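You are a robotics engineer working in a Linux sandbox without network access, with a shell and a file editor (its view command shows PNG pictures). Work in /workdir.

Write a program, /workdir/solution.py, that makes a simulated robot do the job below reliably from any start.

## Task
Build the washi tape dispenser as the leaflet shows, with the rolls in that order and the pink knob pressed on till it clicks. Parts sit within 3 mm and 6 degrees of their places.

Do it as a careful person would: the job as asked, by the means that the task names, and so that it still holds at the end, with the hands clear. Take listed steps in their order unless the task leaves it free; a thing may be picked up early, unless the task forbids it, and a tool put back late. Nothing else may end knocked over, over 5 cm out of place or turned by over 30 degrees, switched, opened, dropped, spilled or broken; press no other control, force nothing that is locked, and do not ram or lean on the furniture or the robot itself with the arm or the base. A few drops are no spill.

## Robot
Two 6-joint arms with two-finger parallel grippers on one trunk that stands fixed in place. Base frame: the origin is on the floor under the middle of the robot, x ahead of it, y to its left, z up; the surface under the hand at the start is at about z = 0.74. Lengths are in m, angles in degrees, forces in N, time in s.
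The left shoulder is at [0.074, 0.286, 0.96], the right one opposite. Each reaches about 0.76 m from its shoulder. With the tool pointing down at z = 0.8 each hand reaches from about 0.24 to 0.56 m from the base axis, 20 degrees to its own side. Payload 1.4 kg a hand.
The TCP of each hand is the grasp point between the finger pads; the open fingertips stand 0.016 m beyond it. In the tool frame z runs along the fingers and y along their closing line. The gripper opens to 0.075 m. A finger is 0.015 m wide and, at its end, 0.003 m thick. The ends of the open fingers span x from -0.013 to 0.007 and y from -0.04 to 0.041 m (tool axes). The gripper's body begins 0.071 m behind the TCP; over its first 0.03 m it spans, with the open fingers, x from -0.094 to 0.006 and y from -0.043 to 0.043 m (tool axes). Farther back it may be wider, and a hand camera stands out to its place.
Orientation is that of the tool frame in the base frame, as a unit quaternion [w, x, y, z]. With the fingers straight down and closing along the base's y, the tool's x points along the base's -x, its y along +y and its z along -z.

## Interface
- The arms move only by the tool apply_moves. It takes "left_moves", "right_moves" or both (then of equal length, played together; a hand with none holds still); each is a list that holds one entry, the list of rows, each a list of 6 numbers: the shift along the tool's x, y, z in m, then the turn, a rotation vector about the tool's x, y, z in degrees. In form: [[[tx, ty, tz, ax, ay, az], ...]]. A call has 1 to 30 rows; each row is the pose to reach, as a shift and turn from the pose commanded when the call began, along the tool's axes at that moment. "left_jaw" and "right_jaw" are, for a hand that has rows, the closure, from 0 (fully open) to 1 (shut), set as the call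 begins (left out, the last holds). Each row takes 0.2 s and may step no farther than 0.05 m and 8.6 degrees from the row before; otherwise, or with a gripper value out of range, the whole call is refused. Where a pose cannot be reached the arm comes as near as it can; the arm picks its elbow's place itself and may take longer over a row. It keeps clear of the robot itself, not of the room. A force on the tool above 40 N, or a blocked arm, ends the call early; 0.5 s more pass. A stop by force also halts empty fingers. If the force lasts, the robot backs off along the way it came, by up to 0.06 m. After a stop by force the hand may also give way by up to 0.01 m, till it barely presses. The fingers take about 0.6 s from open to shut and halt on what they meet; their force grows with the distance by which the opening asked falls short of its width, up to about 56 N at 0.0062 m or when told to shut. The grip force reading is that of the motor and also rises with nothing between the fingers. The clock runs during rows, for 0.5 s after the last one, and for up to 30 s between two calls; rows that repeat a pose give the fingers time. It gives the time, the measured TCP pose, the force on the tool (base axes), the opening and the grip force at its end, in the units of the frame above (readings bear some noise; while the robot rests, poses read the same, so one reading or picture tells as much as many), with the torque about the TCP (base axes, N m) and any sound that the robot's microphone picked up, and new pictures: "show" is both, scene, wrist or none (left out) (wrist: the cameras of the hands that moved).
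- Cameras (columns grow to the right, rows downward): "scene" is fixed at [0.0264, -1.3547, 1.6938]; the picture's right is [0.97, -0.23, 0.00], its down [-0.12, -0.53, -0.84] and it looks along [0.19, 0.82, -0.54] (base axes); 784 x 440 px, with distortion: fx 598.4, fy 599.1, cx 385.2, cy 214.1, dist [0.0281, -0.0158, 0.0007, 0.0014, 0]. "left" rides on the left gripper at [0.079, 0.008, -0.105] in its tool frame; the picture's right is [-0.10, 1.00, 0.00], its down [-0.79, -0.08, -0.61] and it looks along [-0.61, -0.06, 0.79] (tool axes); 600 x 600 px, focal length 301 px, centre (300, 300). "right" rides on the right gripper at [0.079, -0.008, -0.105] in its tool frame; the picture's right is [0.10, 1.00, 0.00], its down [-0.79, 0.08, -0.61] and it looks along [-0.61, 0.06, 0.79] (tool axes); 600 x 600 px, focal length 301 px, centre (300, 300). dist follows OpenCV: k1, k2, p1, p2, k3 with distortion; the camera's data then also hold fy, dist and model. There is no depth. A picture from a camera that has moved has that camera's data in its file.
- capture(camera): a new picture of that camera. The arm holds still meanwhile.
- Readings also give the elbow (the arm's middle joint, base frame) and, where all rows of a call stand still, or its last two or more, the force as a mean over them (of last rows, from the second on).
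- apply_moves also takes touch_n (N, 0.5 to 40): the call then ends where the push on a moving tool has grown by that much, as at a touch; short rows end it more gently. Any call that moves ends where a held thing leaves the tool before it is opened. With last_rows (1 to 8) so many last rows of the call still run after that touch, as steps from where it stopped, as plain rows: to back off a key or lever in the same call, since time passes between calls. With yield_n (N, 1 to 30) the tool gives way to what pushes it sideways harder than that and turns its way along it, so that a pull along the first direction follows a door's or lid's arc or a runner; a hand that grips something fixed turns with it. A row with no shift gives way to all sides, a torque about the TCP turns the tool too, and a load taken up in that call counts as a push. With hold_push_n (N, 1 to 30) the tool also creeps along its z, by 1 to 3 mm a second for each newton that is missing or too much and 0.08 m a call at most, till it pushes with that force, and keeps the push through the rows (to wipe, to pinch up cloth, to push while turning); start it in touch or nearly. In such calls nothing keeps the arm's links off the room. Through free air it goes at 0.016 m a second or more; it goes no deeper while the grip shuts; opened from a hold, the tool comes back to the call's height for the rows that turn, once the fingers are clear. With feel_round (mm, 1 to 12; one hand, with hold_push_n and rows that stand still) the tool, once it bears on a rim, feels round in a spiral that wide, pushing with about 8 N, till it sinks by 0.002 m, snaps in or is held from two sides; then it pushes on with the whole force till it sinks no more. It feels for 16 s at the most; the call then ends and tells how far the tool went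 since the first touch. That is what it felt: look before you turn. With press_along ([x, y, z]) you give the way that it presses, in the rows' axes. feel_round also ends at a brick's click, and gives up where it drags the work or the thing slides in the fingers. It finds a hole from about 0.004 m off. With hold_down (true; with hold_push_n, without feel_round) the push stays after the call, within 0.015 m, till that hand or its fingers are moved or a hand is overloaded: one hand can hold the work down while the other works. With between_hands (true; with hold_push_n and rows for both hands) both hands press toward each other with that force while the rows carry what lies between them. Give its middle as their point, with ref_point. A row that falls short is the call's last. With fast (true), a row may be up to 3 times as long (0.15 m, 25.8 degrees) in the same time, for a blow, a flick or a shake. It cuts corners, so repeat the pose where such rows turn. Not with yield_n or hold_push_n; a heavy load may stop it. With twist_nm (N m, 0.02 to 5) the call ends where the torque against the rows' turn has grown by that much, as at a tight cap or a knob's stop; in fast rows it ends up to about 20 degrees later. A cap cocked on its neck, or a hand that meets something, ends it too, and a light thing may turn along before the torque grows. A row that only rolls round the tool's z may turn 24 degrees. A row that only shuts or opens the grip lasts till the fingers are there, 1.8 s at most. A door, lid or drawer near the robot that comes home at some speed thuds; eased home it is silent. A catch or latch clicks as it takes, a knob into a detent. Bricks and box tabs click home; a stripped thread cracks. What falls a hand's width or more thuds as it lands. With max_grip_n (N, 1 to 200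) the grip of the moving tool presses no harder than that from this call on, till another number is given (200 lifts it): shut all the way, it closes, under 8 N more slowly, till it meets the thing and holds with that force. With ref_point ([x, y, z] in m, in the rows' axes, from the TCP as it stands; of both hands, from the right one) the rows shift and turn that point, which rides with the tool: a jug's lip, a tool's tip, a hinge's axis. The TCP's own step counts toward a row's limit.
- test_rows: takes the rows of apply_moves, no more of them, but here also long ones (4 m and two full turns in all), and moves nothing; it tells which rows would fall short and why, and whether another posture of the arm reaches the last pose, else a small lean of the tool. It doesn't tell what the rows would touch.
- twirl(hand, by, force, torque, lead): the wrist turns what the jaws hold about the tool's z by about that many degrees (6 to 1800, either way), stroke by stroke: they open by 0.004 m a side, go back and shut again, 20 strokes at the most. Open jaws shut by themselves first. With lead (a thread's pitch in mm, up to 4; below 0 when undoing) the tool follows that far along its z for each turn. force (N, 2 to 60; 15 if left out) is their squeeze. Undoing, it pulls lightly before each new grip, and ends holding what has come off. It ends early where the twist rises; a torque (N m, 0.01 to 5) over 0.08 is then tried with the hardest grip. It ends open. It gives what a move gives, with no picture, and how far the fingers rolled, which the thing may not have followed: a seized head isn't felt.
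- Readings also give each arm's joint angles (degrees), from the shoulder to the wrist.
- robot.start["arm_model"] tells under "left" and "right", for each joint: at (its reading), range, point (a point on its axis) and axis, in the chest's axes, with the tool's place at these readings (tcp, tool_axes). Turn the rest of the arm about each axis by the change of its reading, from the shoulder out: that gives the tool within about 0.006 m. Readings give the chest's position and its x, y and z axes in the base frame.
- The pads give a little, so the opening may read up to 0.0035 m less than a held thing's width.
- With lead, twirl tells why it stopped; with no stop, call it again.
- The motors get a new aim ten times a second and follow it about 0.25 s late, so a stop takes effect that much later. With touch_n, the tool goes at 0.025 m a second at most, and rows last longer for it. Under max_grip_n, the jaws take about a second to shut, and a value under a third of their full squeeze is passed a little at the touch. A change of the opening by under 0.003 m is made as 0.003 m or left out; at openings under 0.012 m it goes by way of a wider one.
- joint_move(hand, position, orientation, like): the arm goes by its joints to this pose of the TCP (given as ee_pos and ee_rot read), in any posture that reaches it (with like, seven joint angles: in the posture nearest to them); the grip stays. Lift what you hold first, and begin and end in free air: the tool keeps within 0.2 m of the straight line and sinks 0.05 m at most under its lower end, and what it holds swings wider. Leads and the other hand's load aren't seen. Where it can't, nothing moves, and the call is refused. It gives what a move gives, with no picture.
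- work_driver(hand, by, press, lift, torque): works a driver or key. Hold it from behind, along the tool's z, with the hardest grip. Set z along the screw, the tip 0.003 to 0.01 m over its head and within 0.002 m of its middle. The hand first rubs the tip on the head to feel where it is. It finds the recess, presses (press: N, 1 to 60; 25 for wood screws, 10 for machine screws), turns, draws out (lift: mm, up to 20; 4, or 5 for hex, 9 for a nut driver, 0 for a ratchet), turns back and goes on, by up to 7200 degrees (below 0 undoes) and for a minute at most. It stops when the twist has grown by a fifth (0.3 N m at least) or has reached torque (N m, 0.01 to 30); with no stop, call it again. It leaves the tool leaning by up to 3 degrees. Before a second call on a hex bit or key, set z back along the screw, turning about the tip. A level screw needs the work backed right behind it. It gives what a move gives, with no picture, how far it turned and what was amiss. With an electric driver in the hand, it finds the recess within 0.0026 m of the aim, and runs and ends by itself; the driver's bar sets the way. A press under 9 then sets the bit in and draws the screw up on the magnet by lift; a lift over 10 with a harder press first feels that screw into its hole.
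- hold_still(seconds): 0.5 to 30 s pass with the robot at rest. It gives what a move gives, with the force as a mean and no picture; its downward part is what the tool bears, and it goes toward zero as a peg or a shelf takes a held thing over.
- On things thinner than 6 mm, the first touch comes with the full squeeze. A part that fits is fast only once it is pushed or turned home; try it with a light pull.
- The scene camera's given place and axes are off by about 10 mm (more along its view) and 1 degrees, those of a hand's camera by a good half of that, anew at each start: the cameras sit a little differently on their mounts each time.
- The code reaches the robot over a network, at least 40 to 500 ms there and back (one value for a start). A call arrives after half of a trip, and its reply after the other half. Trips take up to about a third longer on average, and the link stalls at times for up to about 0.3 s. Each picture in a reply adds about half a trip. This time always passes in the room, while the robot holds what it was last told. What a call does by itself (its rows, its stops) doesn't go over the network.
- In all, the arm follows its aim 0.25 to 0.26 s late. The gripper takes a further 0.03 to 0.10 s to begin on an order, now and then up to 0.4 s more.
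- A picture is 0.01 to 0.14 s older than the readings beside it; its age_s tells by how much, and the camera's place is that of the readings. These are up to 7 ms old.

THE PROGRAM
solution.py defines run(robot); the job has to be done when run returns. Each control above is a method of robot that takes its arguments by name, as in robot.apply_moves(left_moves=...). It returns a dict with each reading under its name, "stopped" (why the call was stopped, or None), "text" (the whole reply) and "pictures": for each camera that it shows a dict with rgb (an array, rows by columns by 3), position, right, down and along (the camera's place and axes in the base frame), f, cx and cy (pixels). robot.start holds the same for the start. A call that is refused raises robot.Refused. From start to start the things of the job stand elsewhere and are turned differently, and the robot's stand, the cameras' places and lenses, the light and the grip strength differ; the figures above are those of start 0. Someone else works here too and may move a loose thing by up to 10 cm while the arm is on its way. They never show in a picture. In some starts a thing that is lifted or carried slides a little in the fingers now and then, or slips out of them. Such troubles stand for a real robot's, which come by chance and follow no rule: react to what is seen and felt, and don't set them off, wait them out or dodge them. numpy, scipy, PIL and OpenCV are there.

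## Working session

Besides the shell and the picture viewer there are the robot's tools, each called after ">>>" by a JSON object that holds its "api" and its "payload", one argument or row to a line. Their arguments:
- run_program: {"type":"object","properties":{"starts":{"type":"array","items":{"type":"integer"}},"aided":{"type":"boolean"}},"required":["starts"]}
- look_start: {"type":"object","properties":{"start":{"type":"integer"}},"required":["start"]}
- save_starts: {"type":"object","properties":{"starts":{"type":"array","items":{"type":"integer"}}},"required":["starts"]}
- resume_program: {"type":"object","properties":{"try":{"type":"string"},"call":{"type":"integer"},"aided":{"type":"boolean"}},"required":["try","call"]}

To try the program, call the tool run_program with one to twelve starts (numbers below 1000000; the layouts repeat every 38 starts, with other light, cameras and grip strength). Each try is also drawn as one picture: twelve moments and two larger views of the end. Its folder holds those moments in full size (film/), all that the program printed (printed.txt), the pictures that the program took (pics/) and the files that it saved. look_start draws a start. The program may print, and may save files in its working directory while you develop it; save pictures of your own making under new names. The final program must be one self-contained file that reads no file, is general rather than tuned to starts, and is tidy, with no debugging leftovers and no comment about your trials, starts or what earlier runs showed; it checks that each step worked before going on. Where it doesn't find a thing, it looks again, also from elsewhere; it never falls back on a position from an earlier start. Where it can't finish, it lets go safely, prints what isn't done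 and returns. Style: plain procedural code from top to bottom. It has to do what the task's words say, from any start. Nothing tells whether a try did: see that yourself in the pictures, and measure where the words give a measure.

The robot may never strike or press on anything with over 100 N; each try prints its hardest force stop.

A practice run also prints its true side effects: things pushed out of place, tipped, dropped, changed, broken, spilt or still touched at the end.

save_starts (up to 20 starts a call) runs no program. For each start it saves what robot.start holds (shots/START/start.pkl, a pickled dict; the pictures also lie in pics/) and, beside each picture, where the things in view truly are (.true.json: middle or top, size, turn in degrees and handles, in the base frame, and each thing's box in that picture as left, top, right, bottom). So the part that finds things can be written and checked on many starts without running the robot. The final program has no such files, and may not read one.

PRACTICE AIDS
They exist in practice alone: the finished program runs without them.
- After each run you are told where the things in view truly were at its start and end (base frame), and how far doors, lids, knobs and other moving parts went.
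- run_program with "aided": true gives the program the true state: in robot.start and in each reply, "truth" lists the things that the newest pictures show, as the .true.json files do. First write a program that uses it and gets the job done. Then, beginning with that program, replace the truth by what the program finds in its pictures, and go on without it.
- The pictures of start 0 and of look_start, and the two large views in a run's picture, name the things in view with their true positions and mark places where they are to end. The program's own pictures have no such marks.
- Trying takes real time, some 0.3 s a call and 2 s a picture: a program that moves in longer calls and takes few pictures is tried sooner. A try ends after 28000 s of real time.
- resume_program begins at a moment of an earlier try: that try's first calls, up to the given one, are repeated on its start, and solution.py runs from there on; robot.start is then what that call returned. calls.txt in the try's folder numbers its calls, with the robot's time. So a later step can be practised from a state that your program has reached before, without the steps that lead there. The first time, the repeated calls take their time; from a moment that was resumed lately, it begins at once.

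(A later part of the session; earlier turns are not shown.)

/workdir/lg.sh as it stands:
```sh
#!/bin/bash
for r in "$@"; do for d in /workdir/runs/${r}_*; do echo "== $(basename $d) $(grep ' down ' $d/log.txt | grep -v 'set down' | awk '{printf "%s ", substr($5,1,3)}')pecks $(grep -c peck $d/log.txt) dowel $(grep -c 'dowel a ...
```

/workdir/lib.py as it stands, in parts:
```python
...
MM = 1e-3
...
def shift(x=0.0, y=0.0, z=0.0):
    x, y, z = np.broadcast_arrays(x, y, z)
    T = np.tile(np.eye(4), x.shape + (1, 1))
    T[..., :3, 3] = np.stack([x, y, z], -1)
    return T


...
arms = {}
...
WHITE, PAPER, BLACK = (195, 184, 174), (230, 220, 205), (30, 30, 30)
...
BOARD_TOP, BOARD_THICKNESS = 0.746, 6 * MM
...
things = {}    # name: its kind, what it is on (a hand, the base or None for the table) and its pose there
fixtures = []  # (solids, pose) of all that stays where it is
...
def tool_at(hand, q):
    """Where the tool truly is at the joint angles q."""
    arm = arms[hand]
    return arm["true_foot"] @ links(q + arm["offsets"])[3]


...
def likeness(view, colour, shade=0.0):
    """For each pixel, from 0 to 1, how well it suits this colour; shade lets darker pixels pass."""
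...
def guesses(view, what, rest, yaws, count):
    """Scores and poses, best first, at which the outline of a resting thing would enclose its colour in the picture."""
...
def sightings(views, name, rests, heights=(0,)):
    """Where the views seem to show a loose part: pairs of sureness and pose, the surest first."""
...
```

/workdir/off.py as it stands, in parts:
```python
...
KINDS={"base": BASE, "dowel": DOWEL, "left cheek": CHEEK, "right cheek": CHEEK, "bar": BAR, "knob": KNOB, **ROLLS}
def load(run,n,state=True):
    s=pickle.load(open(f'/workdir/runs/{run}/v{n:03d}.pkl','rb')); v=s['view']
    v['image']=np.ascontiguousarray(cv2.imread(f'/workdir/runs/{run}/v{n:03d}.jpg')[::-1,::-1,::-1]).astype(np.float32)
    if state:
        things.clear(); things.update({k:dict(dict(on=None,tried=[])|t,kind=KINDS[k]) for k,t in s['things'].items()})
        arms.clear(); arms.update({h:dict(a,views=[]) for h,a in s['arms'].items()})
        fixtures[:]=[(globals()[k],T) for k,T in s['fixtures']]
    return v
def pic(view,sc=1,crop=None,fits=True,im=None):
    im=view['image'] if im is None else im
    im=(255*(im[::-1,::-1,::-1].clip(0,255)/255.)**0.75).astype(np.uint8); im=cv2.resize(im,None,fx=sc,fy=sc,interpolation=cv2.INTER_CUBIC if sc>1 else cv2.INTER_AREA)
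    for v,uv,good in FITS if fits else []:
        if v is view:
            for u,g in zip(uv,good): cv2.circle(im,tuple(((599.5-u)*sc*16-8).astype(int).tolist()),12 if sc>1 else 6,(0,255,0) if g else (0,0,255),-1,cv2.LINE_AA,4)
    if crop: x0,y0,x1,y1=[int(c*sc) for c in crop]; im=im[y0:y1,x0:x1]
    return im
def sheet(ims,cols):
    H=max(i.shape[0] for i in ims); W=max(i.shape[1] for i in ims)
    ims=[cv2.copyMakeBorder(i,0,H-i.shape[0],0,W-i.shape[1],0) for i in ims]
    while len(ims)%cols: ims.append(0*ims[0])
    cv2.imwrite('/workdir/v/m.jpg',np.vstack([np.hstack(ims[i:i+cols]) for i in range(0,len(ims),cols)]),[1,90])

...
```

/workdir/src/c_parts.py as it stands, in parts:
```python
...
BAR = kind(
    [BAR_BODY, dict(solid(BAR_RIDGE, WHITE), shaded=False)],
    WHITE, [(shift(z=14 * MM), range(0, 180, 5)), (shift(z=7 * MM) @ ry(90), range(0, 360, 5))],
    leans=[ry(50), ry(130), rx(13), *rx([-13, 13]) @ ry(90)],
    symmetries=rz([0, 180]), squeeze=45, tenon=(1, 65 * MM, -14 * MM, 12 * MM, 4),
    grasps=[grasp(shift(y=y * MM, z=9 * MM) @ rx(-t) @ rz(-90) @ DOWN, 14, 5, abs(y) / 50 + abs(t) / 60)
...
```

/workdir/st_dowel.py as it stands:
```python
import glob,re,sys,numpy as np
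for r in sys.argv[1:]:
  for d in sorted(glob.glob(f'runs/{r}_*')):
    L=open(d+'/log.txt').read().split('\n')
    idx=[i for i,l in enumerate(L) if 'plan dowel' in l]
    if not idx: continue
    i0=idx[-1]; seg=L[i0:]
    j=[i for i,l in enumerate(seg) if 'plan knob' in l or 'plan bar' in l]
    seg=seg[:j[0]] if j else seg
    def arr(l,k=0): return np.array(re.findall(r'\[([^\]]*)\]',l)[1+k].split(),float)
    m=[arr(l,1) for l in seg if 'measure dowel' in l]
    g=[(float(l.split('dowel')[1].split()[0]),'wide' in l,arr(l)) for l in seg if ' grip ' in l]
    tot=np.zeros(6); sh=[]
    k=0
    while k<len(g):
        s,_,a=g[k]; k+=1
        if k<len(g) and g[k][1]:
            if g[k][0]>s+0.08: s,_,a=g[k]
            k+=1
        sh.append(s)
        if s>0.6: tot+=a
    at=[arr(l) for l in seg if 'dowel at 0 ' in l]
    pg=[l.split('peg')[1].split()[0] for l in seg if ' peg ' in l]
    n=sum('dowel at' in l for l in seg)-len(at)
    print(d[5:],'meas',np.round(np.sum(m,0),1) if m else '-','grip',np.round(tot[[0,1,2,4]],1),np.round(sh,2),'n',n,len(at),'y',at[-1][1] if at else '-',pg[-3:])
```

```bash
cd /workdir; N=4 ./lg.sh 053; python3 st_dowel.py 053; for r in 283 285; do echo == $r; grep -n "bar" runs/053_start$r/log.txt | grep -v "out of reach$" | sed 's/ [0-9]*s [0-9]*r//' | cut -c1-150 | tr -s ' ' | awk '!s[substr($0,index($0,"]"))]++' | head -40; done
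```

```text
== 053_start251 lef rig red ora yel gre blu pur bar pecks 1 dowel 9
[380] TEXT left ['heard: snap', 'stopped in row 8 (left hand): the arm was blocked; the commanded pose is now 
[381] TEXT right ['heard: snap', 'stopped in row 8 (left hand): the arm was blocked; the commanded pose is now
== 053_start271 lef rig red ora yel gre blu pur pur bar pecks 1 dowel 7
[122] FAILED the orange slipped out of the fingers
[141] FAILED the orange slipped out of the fingers
[196] FAILED the yellow slipped out of the fingers
[265] FAILED the blue slipped out of the fingers
== 053_start274 lef rig red ora yel gre blu pur bar pecks 1 dowel 9
[133] FAILED the orange has moved
== 053_start280 lef rig red ora yel gre blu pur bar pecks 1 dowel 8
== 053_start281 lef rig red ora yel gre blu pur bar pecks 1 dowel 7
[83] FAILED the red is not where it was
[255] FAILED the purple is not where it was
[270] FAILED the purple is not where it was
[290] FAILED the purple slipped out of the fingers
== 053_start282 lef rig red red ora yel gre blu pur bar pecks 1 dowel 7
[167] FAILED the yellow is not where it was
== 053_start283 lef rig red ora yel gre blu pur pecks 1 dowel 7
[231] FAILED the blue slipped out of the fingers
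[368] FAILED the bar is out of reach
[372] FAILED the bar is out of reach
[374] FAILED the bar is out of reach
Stopped, as the bar is out of reach. Not in place: bar
== 053_start284 lef rig red ora yel gre blu pur bar pecks 1 dowel 7
[339] FAILED the knob is not where it was
[374] TEXT right ['right hand out of reach, approached as far as the arm can: row 4 (row 4: joint 6 at its end
[375] FAILED out of reach
== 053_start285 lef rig red ora yel yel yel gre blu pur pur pecks 1 dowel 7
[394] FAILED the bar lies the other way round
[400] FAILED the bar is not where it was
[416] FAILED the bar lies the other way round
[424] FAILED the bar lies the other way round
Stopped, as the bar is out of reach. Not in place: bar
== 053_start286 lef rig red ora yel gre blu pur bar pecks 1 dowel 8
[100] FAILED the red slipped out of the fingers
[267] FAILED the purple slipped out of the fingers
== 053_start287 lef rig red ora yel gre blu pur bar pecks 1 dowel 7
== 053_start288 lef lef rig red ora yel yel gre blu pur bar pecks 1 dowel 7
053_start251 meas [ 2.7 -0.   1.1] grip [-0.2 -0.2 -0.2  0.2] [0.67 0.66 0.64] n 8 1 y 3.65 ['2.06']
053_start271 meas [ 1.9 -0.1 -0.1] grip [-0.6  0.  -0.8  1.4] [0.81 0.74 0.76] n 6 1 y 1.7 ['1.58']
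053_start274 meas [-0.8 -0.3  9.6] grip [-0.3  0.2 -0.9 -2. ] [0.83 0.7  0.76] n 8 1 y 2.8 ['1.59']
053_start280 meas [ 3.6 -0.   1.1] grip [ 0.1 -0.   0.1  0.1] [0.72 0.68 0.68] n 7 1 y 6.02 ['1.38']
053_start281 meas [ 1.7 -0.  -0.3] grip [ 0.2 -0.2 -0.2 -0.5] [0.74 0.8  0.81] n 6 1 y -0.05 ['2.43']
053_start282 meas [ 1.8 -0.   0.7] grip [ 0.1 -0.1  0.1  0.2] [0.8  0.83 0.82] n 6 1 y 1.47 ['2.23']
053_start283 meas [ 2.5 -0.1 -0.7] grip [ 0.2 -0.2  0.3 -0.4] [0.88 0.76 0.72] n 6 1 y 0.25 ['3.15']
053_start284 meas [ 0.8 -0.   0.7] grip [ 0.3 -0.1  0.1 -0. ] [0.81 0.78 0.8 ] n 6 1 y 0.78 ['2.35']
053_start285 meas [ 1.2 -0.  -0. ] grip [ 0.1 -0.   0.   0.1] [0.79 0.79 0.79] n 6 1 y 0.62 ['2.55']
053_start286 meas [ 1.2 -0.  -0.1] grip [ 0.1  0.1 -0.2 -0. ] [0.81 0.71 0.76] n 7 1 y 0.19 ['2.52']
053_start287 meas [ 2.  -0.   1.2] grip [ 0.   0.2  0.  -0.1] [0.74 0.73 0.78] n 6 1 y 2.57 ['2.95']
053_start288 meas [ 0.4 -0.   0.4] grip [ 0.5 -0.3  0.7 -0.3] [0.81 0.81 0.77] n 6 1 y 1.22 ['2.85']
== 283
65:[47] measure bar 0.25 1.0 0.9 [-0.09 0.02 6.37] [ 0.57 -1.74 -0.03]
66:[47] measure bar 0.31 1.0 0.91 [ 2.22 -1.01 1.67] [ 0.35 -2.57 -0.08]
67:[47] measure bar 0.28 1.0 0.9 [-0.06 -0.2 3.67] [ 3.58 -1.29 0.05]
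68:[47] measure bar 0.33 0.99 0.93 [ 1.98 -7. -3.04] [ 1.2 -0.34 1.35]
69:[47] measure bar 0.24 0.94 0.83 [ 0.04 -0.01 -5.48] [2.72 1.13 0.04]
70:[47] measure bar 0.26 0.94 0.87 [ -4.92 -15.3 -0.8 ] [-1.33 0.37 -0.72]
71:[47] measure bar 0.22 1.0 0.93 [-0.02 -0.2 0.57] [ 1.3 -1.19 0. ]
72:[47] measure bar 0.49 1.0 1.0 [ 6.38 -23.52 -4.18] [ 3.99 2.48 -1.47]
73:[47] measure bar 0.33 1.0 0.86 [ 0.04 -0.06 0.82] [-3.49 -7.18 -0.19]
74:[47] measure bar 0.41 1.0 0.78 [-1.92 5.16 -0.5 ] [ 0.07 -4.45 -3.92]
75:[47] measure bar 0.18 0.53 1.0 [ 0.04 0.04 17.1 ] [ 8.42 -8.13 0.01]
76:[47] measure bar 0.15 0.91 0.68 [ 0.08 0.01 -4.57] [-4.8 -2.87 -0.07]
77:[47] measure bar 0.31 1.0 1.0 [ 0.08 0.01 -5.1 ] [-5.5 2.45 -0.11]
78:[47] measure bar 0.26 1.0 0.93 [-7.28 1.37 -3.3 ] [-3.73 2.76 -6.79]
79:[47] measure bar 0.68 0.87 0.94 [-0.04 0.21 1.5 ] [ 0.23 -1.5 0.02]
80:[47] measure bar 0.63 0.86 0.79 [-2.43 14.05 -5.23] [-1.7 -1.17 -3.25]
81:[47] measure bar 0.61 0.97 0.87 [-0.49 0.22 15.1 ] [-3.15 5.07 0.05]
82:[47] measure bar 0.67 0.98 0.91 [-3.31 -6.69 -2.57] [-1.26 -2.47 3.12]
83:[47] sightings bar [(0.68, array([659., 151., 747.])), (0.61, array([658., 154., 747.])), (0.41, array([ 654., -131., 753.])), (0.33, array([646.,
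84:[47] spot bar [659.49 150.53 747.02]
444:[368] plan bar left 0 inf 5.51 [355. 300. 760. 0. 0. 0.]
== 285
61:[46] measure bar 0.15 1.0 0.99 [ 0.06 -0.04 1.32] [ 0.78 -4.21 -0. ]
62:[46] measure bar 0.13 1.0 0.98 [ 0.83 0.21 -0.01] [-0.3 1.4 -0.38]
63:[46] measure bar 0.25 1.0 0.92 [ 0.07 0.21 -7.36] [-2.59 -3.88 -0.06]
64:[46] measure bar 0.28 1.0 0.86 [ 3.82 8.91 -1.33] [-1.53 2.41 -0.6 ]
65:[46] measure bar 0.14 1.0 0.93 [0.26 0.11 3.17] [-3.43 2.8 -0.12]
66:[46] measure bar 0.24 1.0 0.92 [-0.15 -0.29 1.81] [ 1.98 -1.28 0.02]
67:[46] measure bar 0.26 1.0 0.92 [-1.26 -5.39 -1.32] [ 1.89 0.08 -0.27]
68:[46] measure bar 1.0 1.0 1.0 [-0.45 -1.73 1.93] [-0.75 0.01 -2.03]
69:[46] spot bar [225.26 230.6 744.97]
413:[368] plan bar right 44 2.55 8.71 [ 430. -240. 811. 69.28 -69.28 -69.28]
415:[372] measure bar 0.7 1.0 0.98 [3.5 2.57 0.62] [-1.18 10.47 -1.45]
416:[372] measure bar 0.6 1.0 0.98 [ 1.88 1.3 -2.69] [ 2.02 -5.19 -2.11]
419:[374] measure bar 0.71 1.0 0.99 [-0.92 0.27 -0.17] [ 0.34 -2.91 2.22]
424:[382] grip bar 0.61 [-0.09 0.53 -2.91 0.13 1.2 0.24]
425:[382] grip wide bar 0.95 [ 0.76 0.53 -4.71 0.56 1.79 0.27]
427:[385] grip bar 0.93 [-0.01 0.01 0.05 0.01 0.03 0. ]
429:[388] plan bar left 1 0.84 2.53 None
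432:[394] measure bar 0.91 0.71 0.98 [-0.57 3.49 0.07] [ 8.78 3. -0.01]
434:[394] FAILED the bar lies the other way round
435:[396] plan bar left 40 0.16 6.43 [ 400. -195. 811. 0. 127.28 127.28]
438:[400] measure bar 0.37 1.0 1.0 [-12.75 -3.36 -3.23] [-5.91 8.09 2.04]
439:[400] measure bar 0.35 1.0 1.0 [-8.26 -4.2 -7.52] [-0.66 10.92 2.23]
440:[400] FAILED the bar is not where it was
444:[410] measure bar 0.74 1.0 0.92 [-0.58 -3.44 -0.06] [-3.75 -2.25 2.15]
445:[410] measure bar 0.62 1.0 1.0 [-1.13 -1.9 0.58] [-6.06 3.5 1.39]
446:[410] measure bar 0.48 1.0 0.9 [ 1.84 0.39 -1.94] [ 0.8 -3.01 -4.03]
447:[410] measure bar 0.75 1.0 0.97 [ 0.05 -0.22 2.01] [ 4.28 -0.96 0.52]
448:[410] measure bar 0.76 1.0 0.97 [0. 0.05 0.01] [ 0.1 0.04 -0.1 ]
449:[410] measure bar 0.63 1.0 1.0 [-1.42 -0.04 0.84] [-5.1 3.24 2.74]
450:[410] measure bar 0.61 1.0 0.89 [-0.54 0.37 -0.03] [ 0.12 2.01 -1.17]
451:[410] measure bar 0.9 0.53 0.01 [7.52 3.96 5.4 ] [ 3.83 -8.75 -2.21]
452:[410] measure bar 0.0 0.0 0.0 [-0. -0. 0.] [0. 0. 0.]
453:[410] measure bar 0.38 0.95 0.36 [ 4.83 2.74 -0.16] [ 8.86 -0.87 -0.58]
455:[410] measure bar 0.77 0.53 0.01 [-0.14 1.01 0.59] [2.1 0.04 0.56]
457:[410] measure bar 0.0 1.0 0.24 [-0.1 0.03 0.05] [0.31 0.07 0.19]
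458:[410] agreed bar 0 0.69 [ 433.27 -238.7 811. -70.19 68.03 -68.28]
459:[410] agreed bar 0 0.0 [432.98 84.79 763.74 0.05 0.32 1.02]
460:[410] measure bar 0.05 1.0 1.0 [ 0.04 -0.01 4.56] [ 3.03 -3.04 0.03]
461:[410] measure bar 0.28 0.96 0.88 [-0.03 -0.41 4.12] [ 1.26 0.48 -0.11]
462:[410] measure bar 0.52 0.98 0.96 [ -4.34 -16.72 3.38] [ 1.77 -0.8 -0.86]
```

```bash
cd /workdir; grep "VIEW" runs/053_start283/log.txt | head -20 | awk '{printf "%s%s ", $5,substr($6,1,1)}'; echo; python3 show.py 053_start283 3 0.95 7r 8r 9r 17r 18r 19r; sed -n '413,600p' runs/053_start285/log.txt | grep -v "measure\|out of reach$" | sed 's/ [0-9]*s [0-9]*r//' | cut -c1-130 | tr -s ' ' | head -70
```

```text
0l 1l 2l 3l 4l 5l 6l 7l 8l 9l 10r 11r 12r 13r 14r 15r 16r 17r 18r 19r 
[368] plan bar right 44 2.55 8.71 [ 430. -240. 811. 69.28 -69.28 -69.28]
[372] VIEW 97 right
[372] ridge 0.42 0.43
[374] VIEW 98 right
[374] ridge 0.52 0.29
[377] at grasp [-4.96 -1.6 -0.61 0.09 -0.62 -0.36]
[378] width 31.7 33.5
[382] VIEW 99 right
[382] grip bar 0.61 [-0.09 0.53 -2.91 0.13 1.2 0.24]
[382] grip wide bar 0.95 [ 0.76 0.53 -4.71 0.56 1.79 0.27]
[385] VIEW 100 right
[385] grip bar 0.93 [-0.01 0.01 0.05 0.01 0.03 0. ]
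[386] set down [ 0.69 0.75 -0.28 -0.03 -0.17 0.23]
[388] plan bar left 1 0.84 2.53 None
[393] still moving [-0.02 0.24 -0.5 0.45 0.13 0.13]
[394] VIEW 101 left
[394] ridge 0.45 0.87
[394] FAILED the bar lies the other way round
[396] plan bar left 40 0.16 6.43 [ 400. -195. 811. 0. 127.28 127.28]
[399] still moving [ 0. -0.16 0.48 -0.61 0.02 0.13]
[400] VIEW 102 left
[400] FAILED the bar is not where it was
[406] VIEW 103 right
[408] VIEW 104 right
[410] VIEW 105 right
[410] agreed bar 0 0.69 [ 433.27 -238.7 811. -70.19 68.03 -68.28]
[410] agreed bar 0 0.0 [432.98 84.79 763.74 0.05 0.32 1.02]
[410] sightings bar [(0.49, array([606., 155., 754.])), (0.44, array([598., -92., 759.])), (0.38, array([604., 174., 753.])), (0.2
[410] agreed bar 1 0.3 [604.04 155.61 755.91 3.22 1.23 9.4 ]
[410] agreed bar 1 0.44 [600.76 -91.93 761.76 -49.34 5.21 171.97]
[410] agreed bar 1 0.31 [ 595.92 163.44 742.49 102.42 46.92 -130.6 ]
```

View /workdir/v/m.jpg

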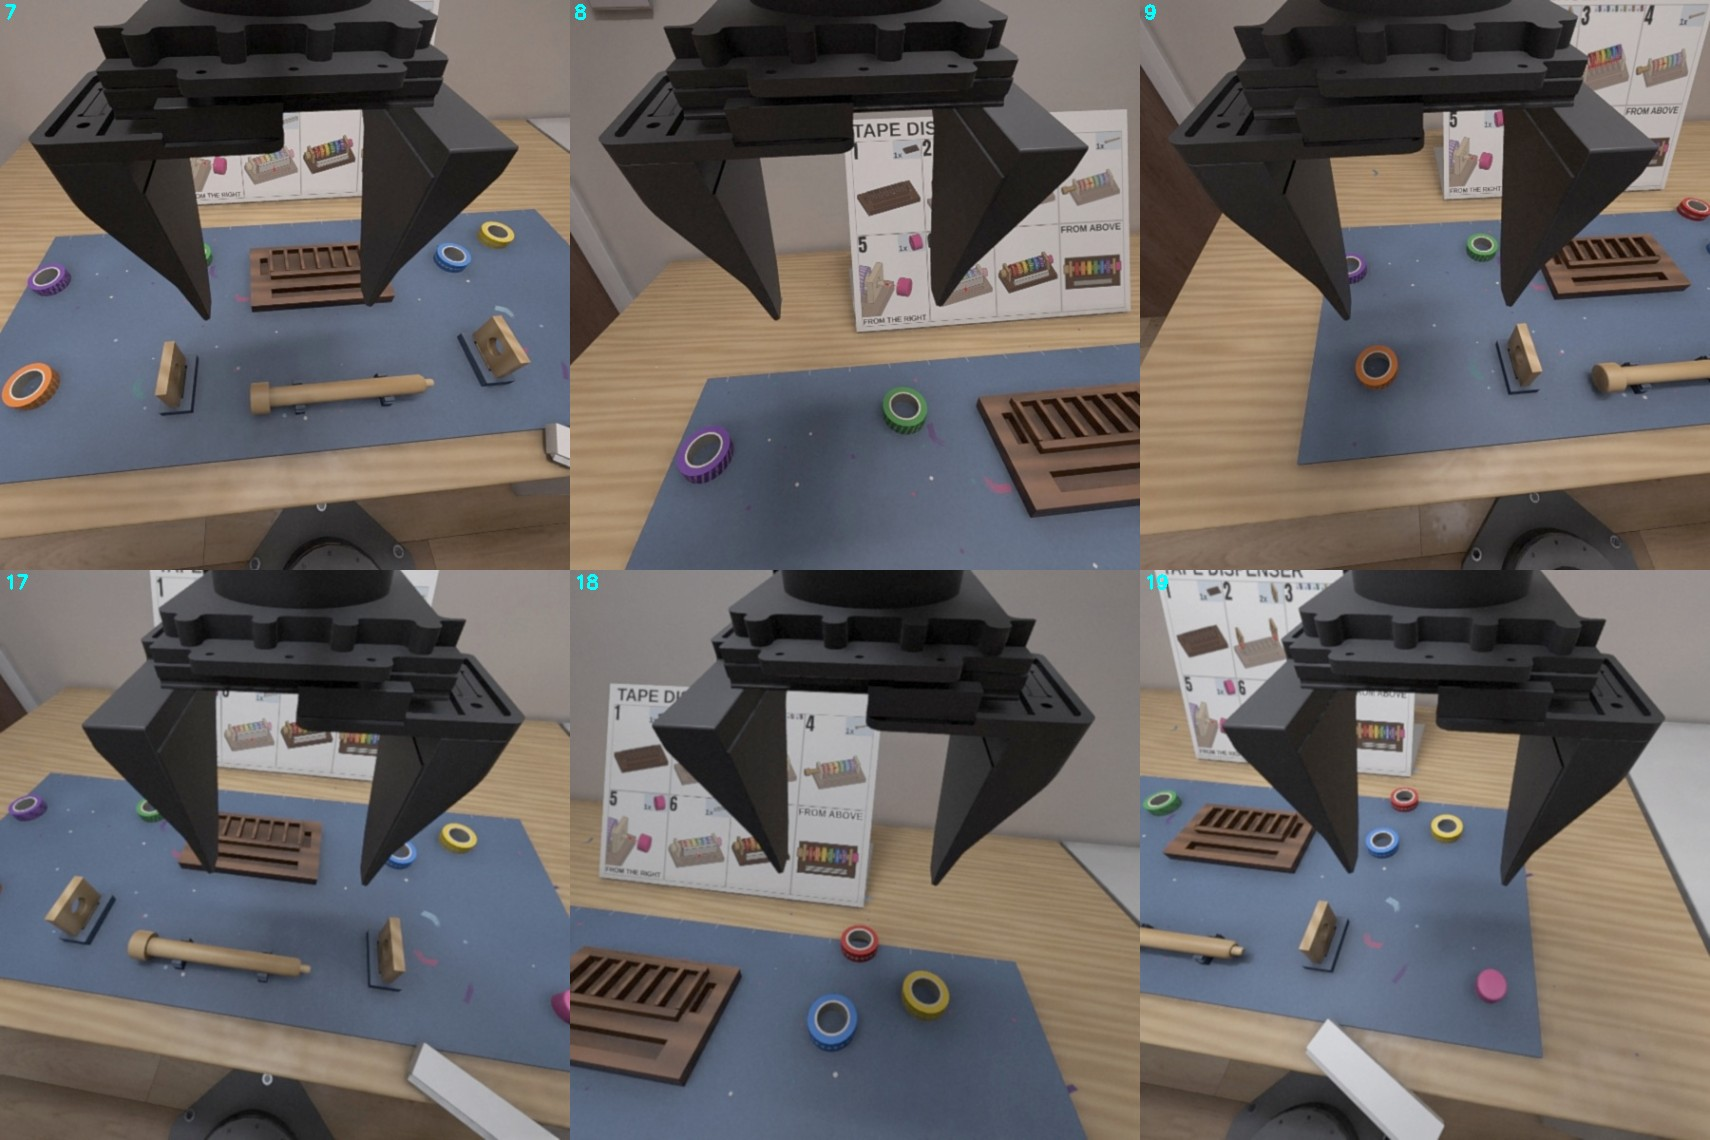

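```bash
cd /workdir; grep leaflet runs/053_start283/log.txt; cat > t_bar.py <<'E'
exec(open('off.py').read())
run='053_start283'
views=[load(run,n) for n in (7,8,9,17,18,19)]
s=pickle.load(open(sorted(__import__('glob').glob(f'runs/{run}/state*.pkl'))[0],'rb'))
things.update({k:dict(t,kind=KINDS[k]) for k,t in s['things'].items()}); arms.update({h:dict(a) for h,a in s['arms'].items()}); fixtures[:]=[(globals()[k],T) for k,T in s['fixtures']]
things['bar']['pose']=None
for v in views: v['camera']=tool_at(v['hand'],v['q'])@arms[v['hand']]['mount']
for rest,yaws in BAR['rests']:
    for v in views:
        print(v['n'],[(round(s,2),(T[:3,3]/MM).round()) for s,T in guesses(v,BAR,shift(z=BOARD_TOP)@rest,yaws,3)])
VERB=True
sightings(views,'bar',BAR['rests'])
sheet([pic(v,1.2,im=np.repeat(likeness(v,WHITE)[...,None],3,2)*255,fits=False) for v in views[3::2]]+[pic(v,1.2) for v in views[3::2]],2)
E
python3 t_bar.py | cut -c1-170 | tail -32
```

```text
[47 108s 105r] leaflet [185.   0.  -6.   0.   0.  -0.]
7 [(np.float32(0.85), array([650., -43., 754.])), (np.float32(0.85), array([655., 122., 754.])), (np.float32(0.8), array([ 773., -607.,  754.]))]
8 [(np.float32(0.91), array([663., 154., 754.])), (np.float32(0.88), array([ 648., -132.,  754.])), (np.float32(0.83), array([826., 627., 754.]))]
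9 [(np.float32(0.94), array([659., 164., 754.])), (np.float32(0.89), array([ 645., -161.,  754.]))]
17 [(np.float32(0.85), array([ 649., -111.,  754.])), (np.float32(0.85), array([656.,  53., 754.])), (np.float32(0.77), array([ 194., -211.,  754.]))]
18 [(np.float32(0.84), array([653., 127., 754.])), (np.float32(0.82), array([ 719., -626.,  754.])), (np.float32(0.8), array([ 801., -649.,  754.]))]
19 [(np.float32(0.94), array([ 645., -163.,  754.])), (np.float32(0.93), array([650., 156., 754.])), (np.float32(0.83), array([ 217., -233.,  754.]))]
7 [(np.float32(0.82), array([ 810., -642.,  747.])), (np.float32(0.74), array([652., -39., 747.])), (np.float32(0.72), array([657., 123., 747.]))]
8 [(np.float32(0.91), array([847., 631., 747.])), (np.float32(0.64), array([649.,  22., 747.])), (np.float32(0.6), array([ 646., -157.,  747.]))]
9 [(np.float32(0.84), array([659., 152., 747.])), (np.float32(0.71), array([ 647., -156.,  747.])), (np.float32(0.37), array([660., 225., 747.]))]
17 [(np.float32(0.78), array([ 196., -220.,  747.])), (np.float32(0.77), array([ 650., -107.,  747.])), (np.float32(0.74), array([657.,  59., 747.]))]
18 [(np.float32(0.82), array([ 770., -660.,  747.])), (np.float32(0.8), array([ 845., -681.,  747.])), (np.float32(0.68), array([ 648., -169.,  747.]))]
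19 [(np.float32(0.87), array([ 212., -227.,  747.])), (np.float32(0.87), array([661., 149., 747.])), (np.float32(0.86), array([ 646., -157.,  747.]))]
measure bar 0.34 1.0 0.93 [-0.04  0.05 -4.87] [ 3.72 -1.81 -0.01]
measure bar 0.34 1.0 0.95 [-3.93  2.02 -5.39] [ 5.02 -4.92 -4.57]
measure bar 0.29 1.0 0.9 [ 0.03 -0.13  3.94] [ 3.23 -1.06  0.03]
measure bar 0.26 1.0 0.91 [ 0.25 -1.38  0.1 ] [0.38 0.16 0.87]
measure bar 0.32 0.92 0.89 [-0.15  0.05 12.57] [3.2  1.62 0.04]
measure bar 0.51 0.84 0.99 [ -4.16 -23.52  -2.61] [-3.76 11.96 -0.27]
measure bar 0.2 1.0 0.93 [ 0.06 -0.12  0.52] [ 1.22 -1.19 -0.01]
measure bar 0.33 1.0 0.83 [ 0.09 -0.13  1.88] [-4.19 -6.13 -0.17]
measure bar 0.39 1.0 0.84 [-1.34 -7.74  3.46] [ 1.01 -3.2  -1.74]
measure bar 0.29 1.0 1.0 [0.01 0.11 0.55] [-3.53 -3.03 -0.15]
measure bar 0.68 0.93 1.0 [10.58 17.75 -4.39] [-3.71  0.24  3.92]
measure bar 0.14 0.48 0.99 [-0.    0.06  8.85] [ 3.87 -5.74  0.01]
measure bar 0.56 0.87 0.93 [-0.04  0.16  1.74] [ 0.41 -2.38  0.01]
measure bar 0.62 0.84 0.77 [-2.54 14.03 -5.63] [-2.23 -0.36 -2.97]
measure bar 0.34 1.0 1.0 [ 0.1   0.01 -5.11] [-8.45 -0.03 -0.19]
measure bar 0.26 1.0 0.93 [-7.47 -5.88 -2.78] [-2.64  3.46  0.3 ]
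measure bar 0.58 0.92 0.84 [-0.25  0.13 16.26] [-3.92 -7.38 -0.1 ]
measure bar 0.53 0.89 0.86 [ -0.9  -11.09   0.8 ] [ 2.17 -2.56  2.07]
sightings bar [(0.6, array([ 205., -230.,  751.])), (0.58, array([657., 142., 747.])), (0.56, array([660., 150., 747.])), (0.43, array([ 645., -150.,  754.]))]
```

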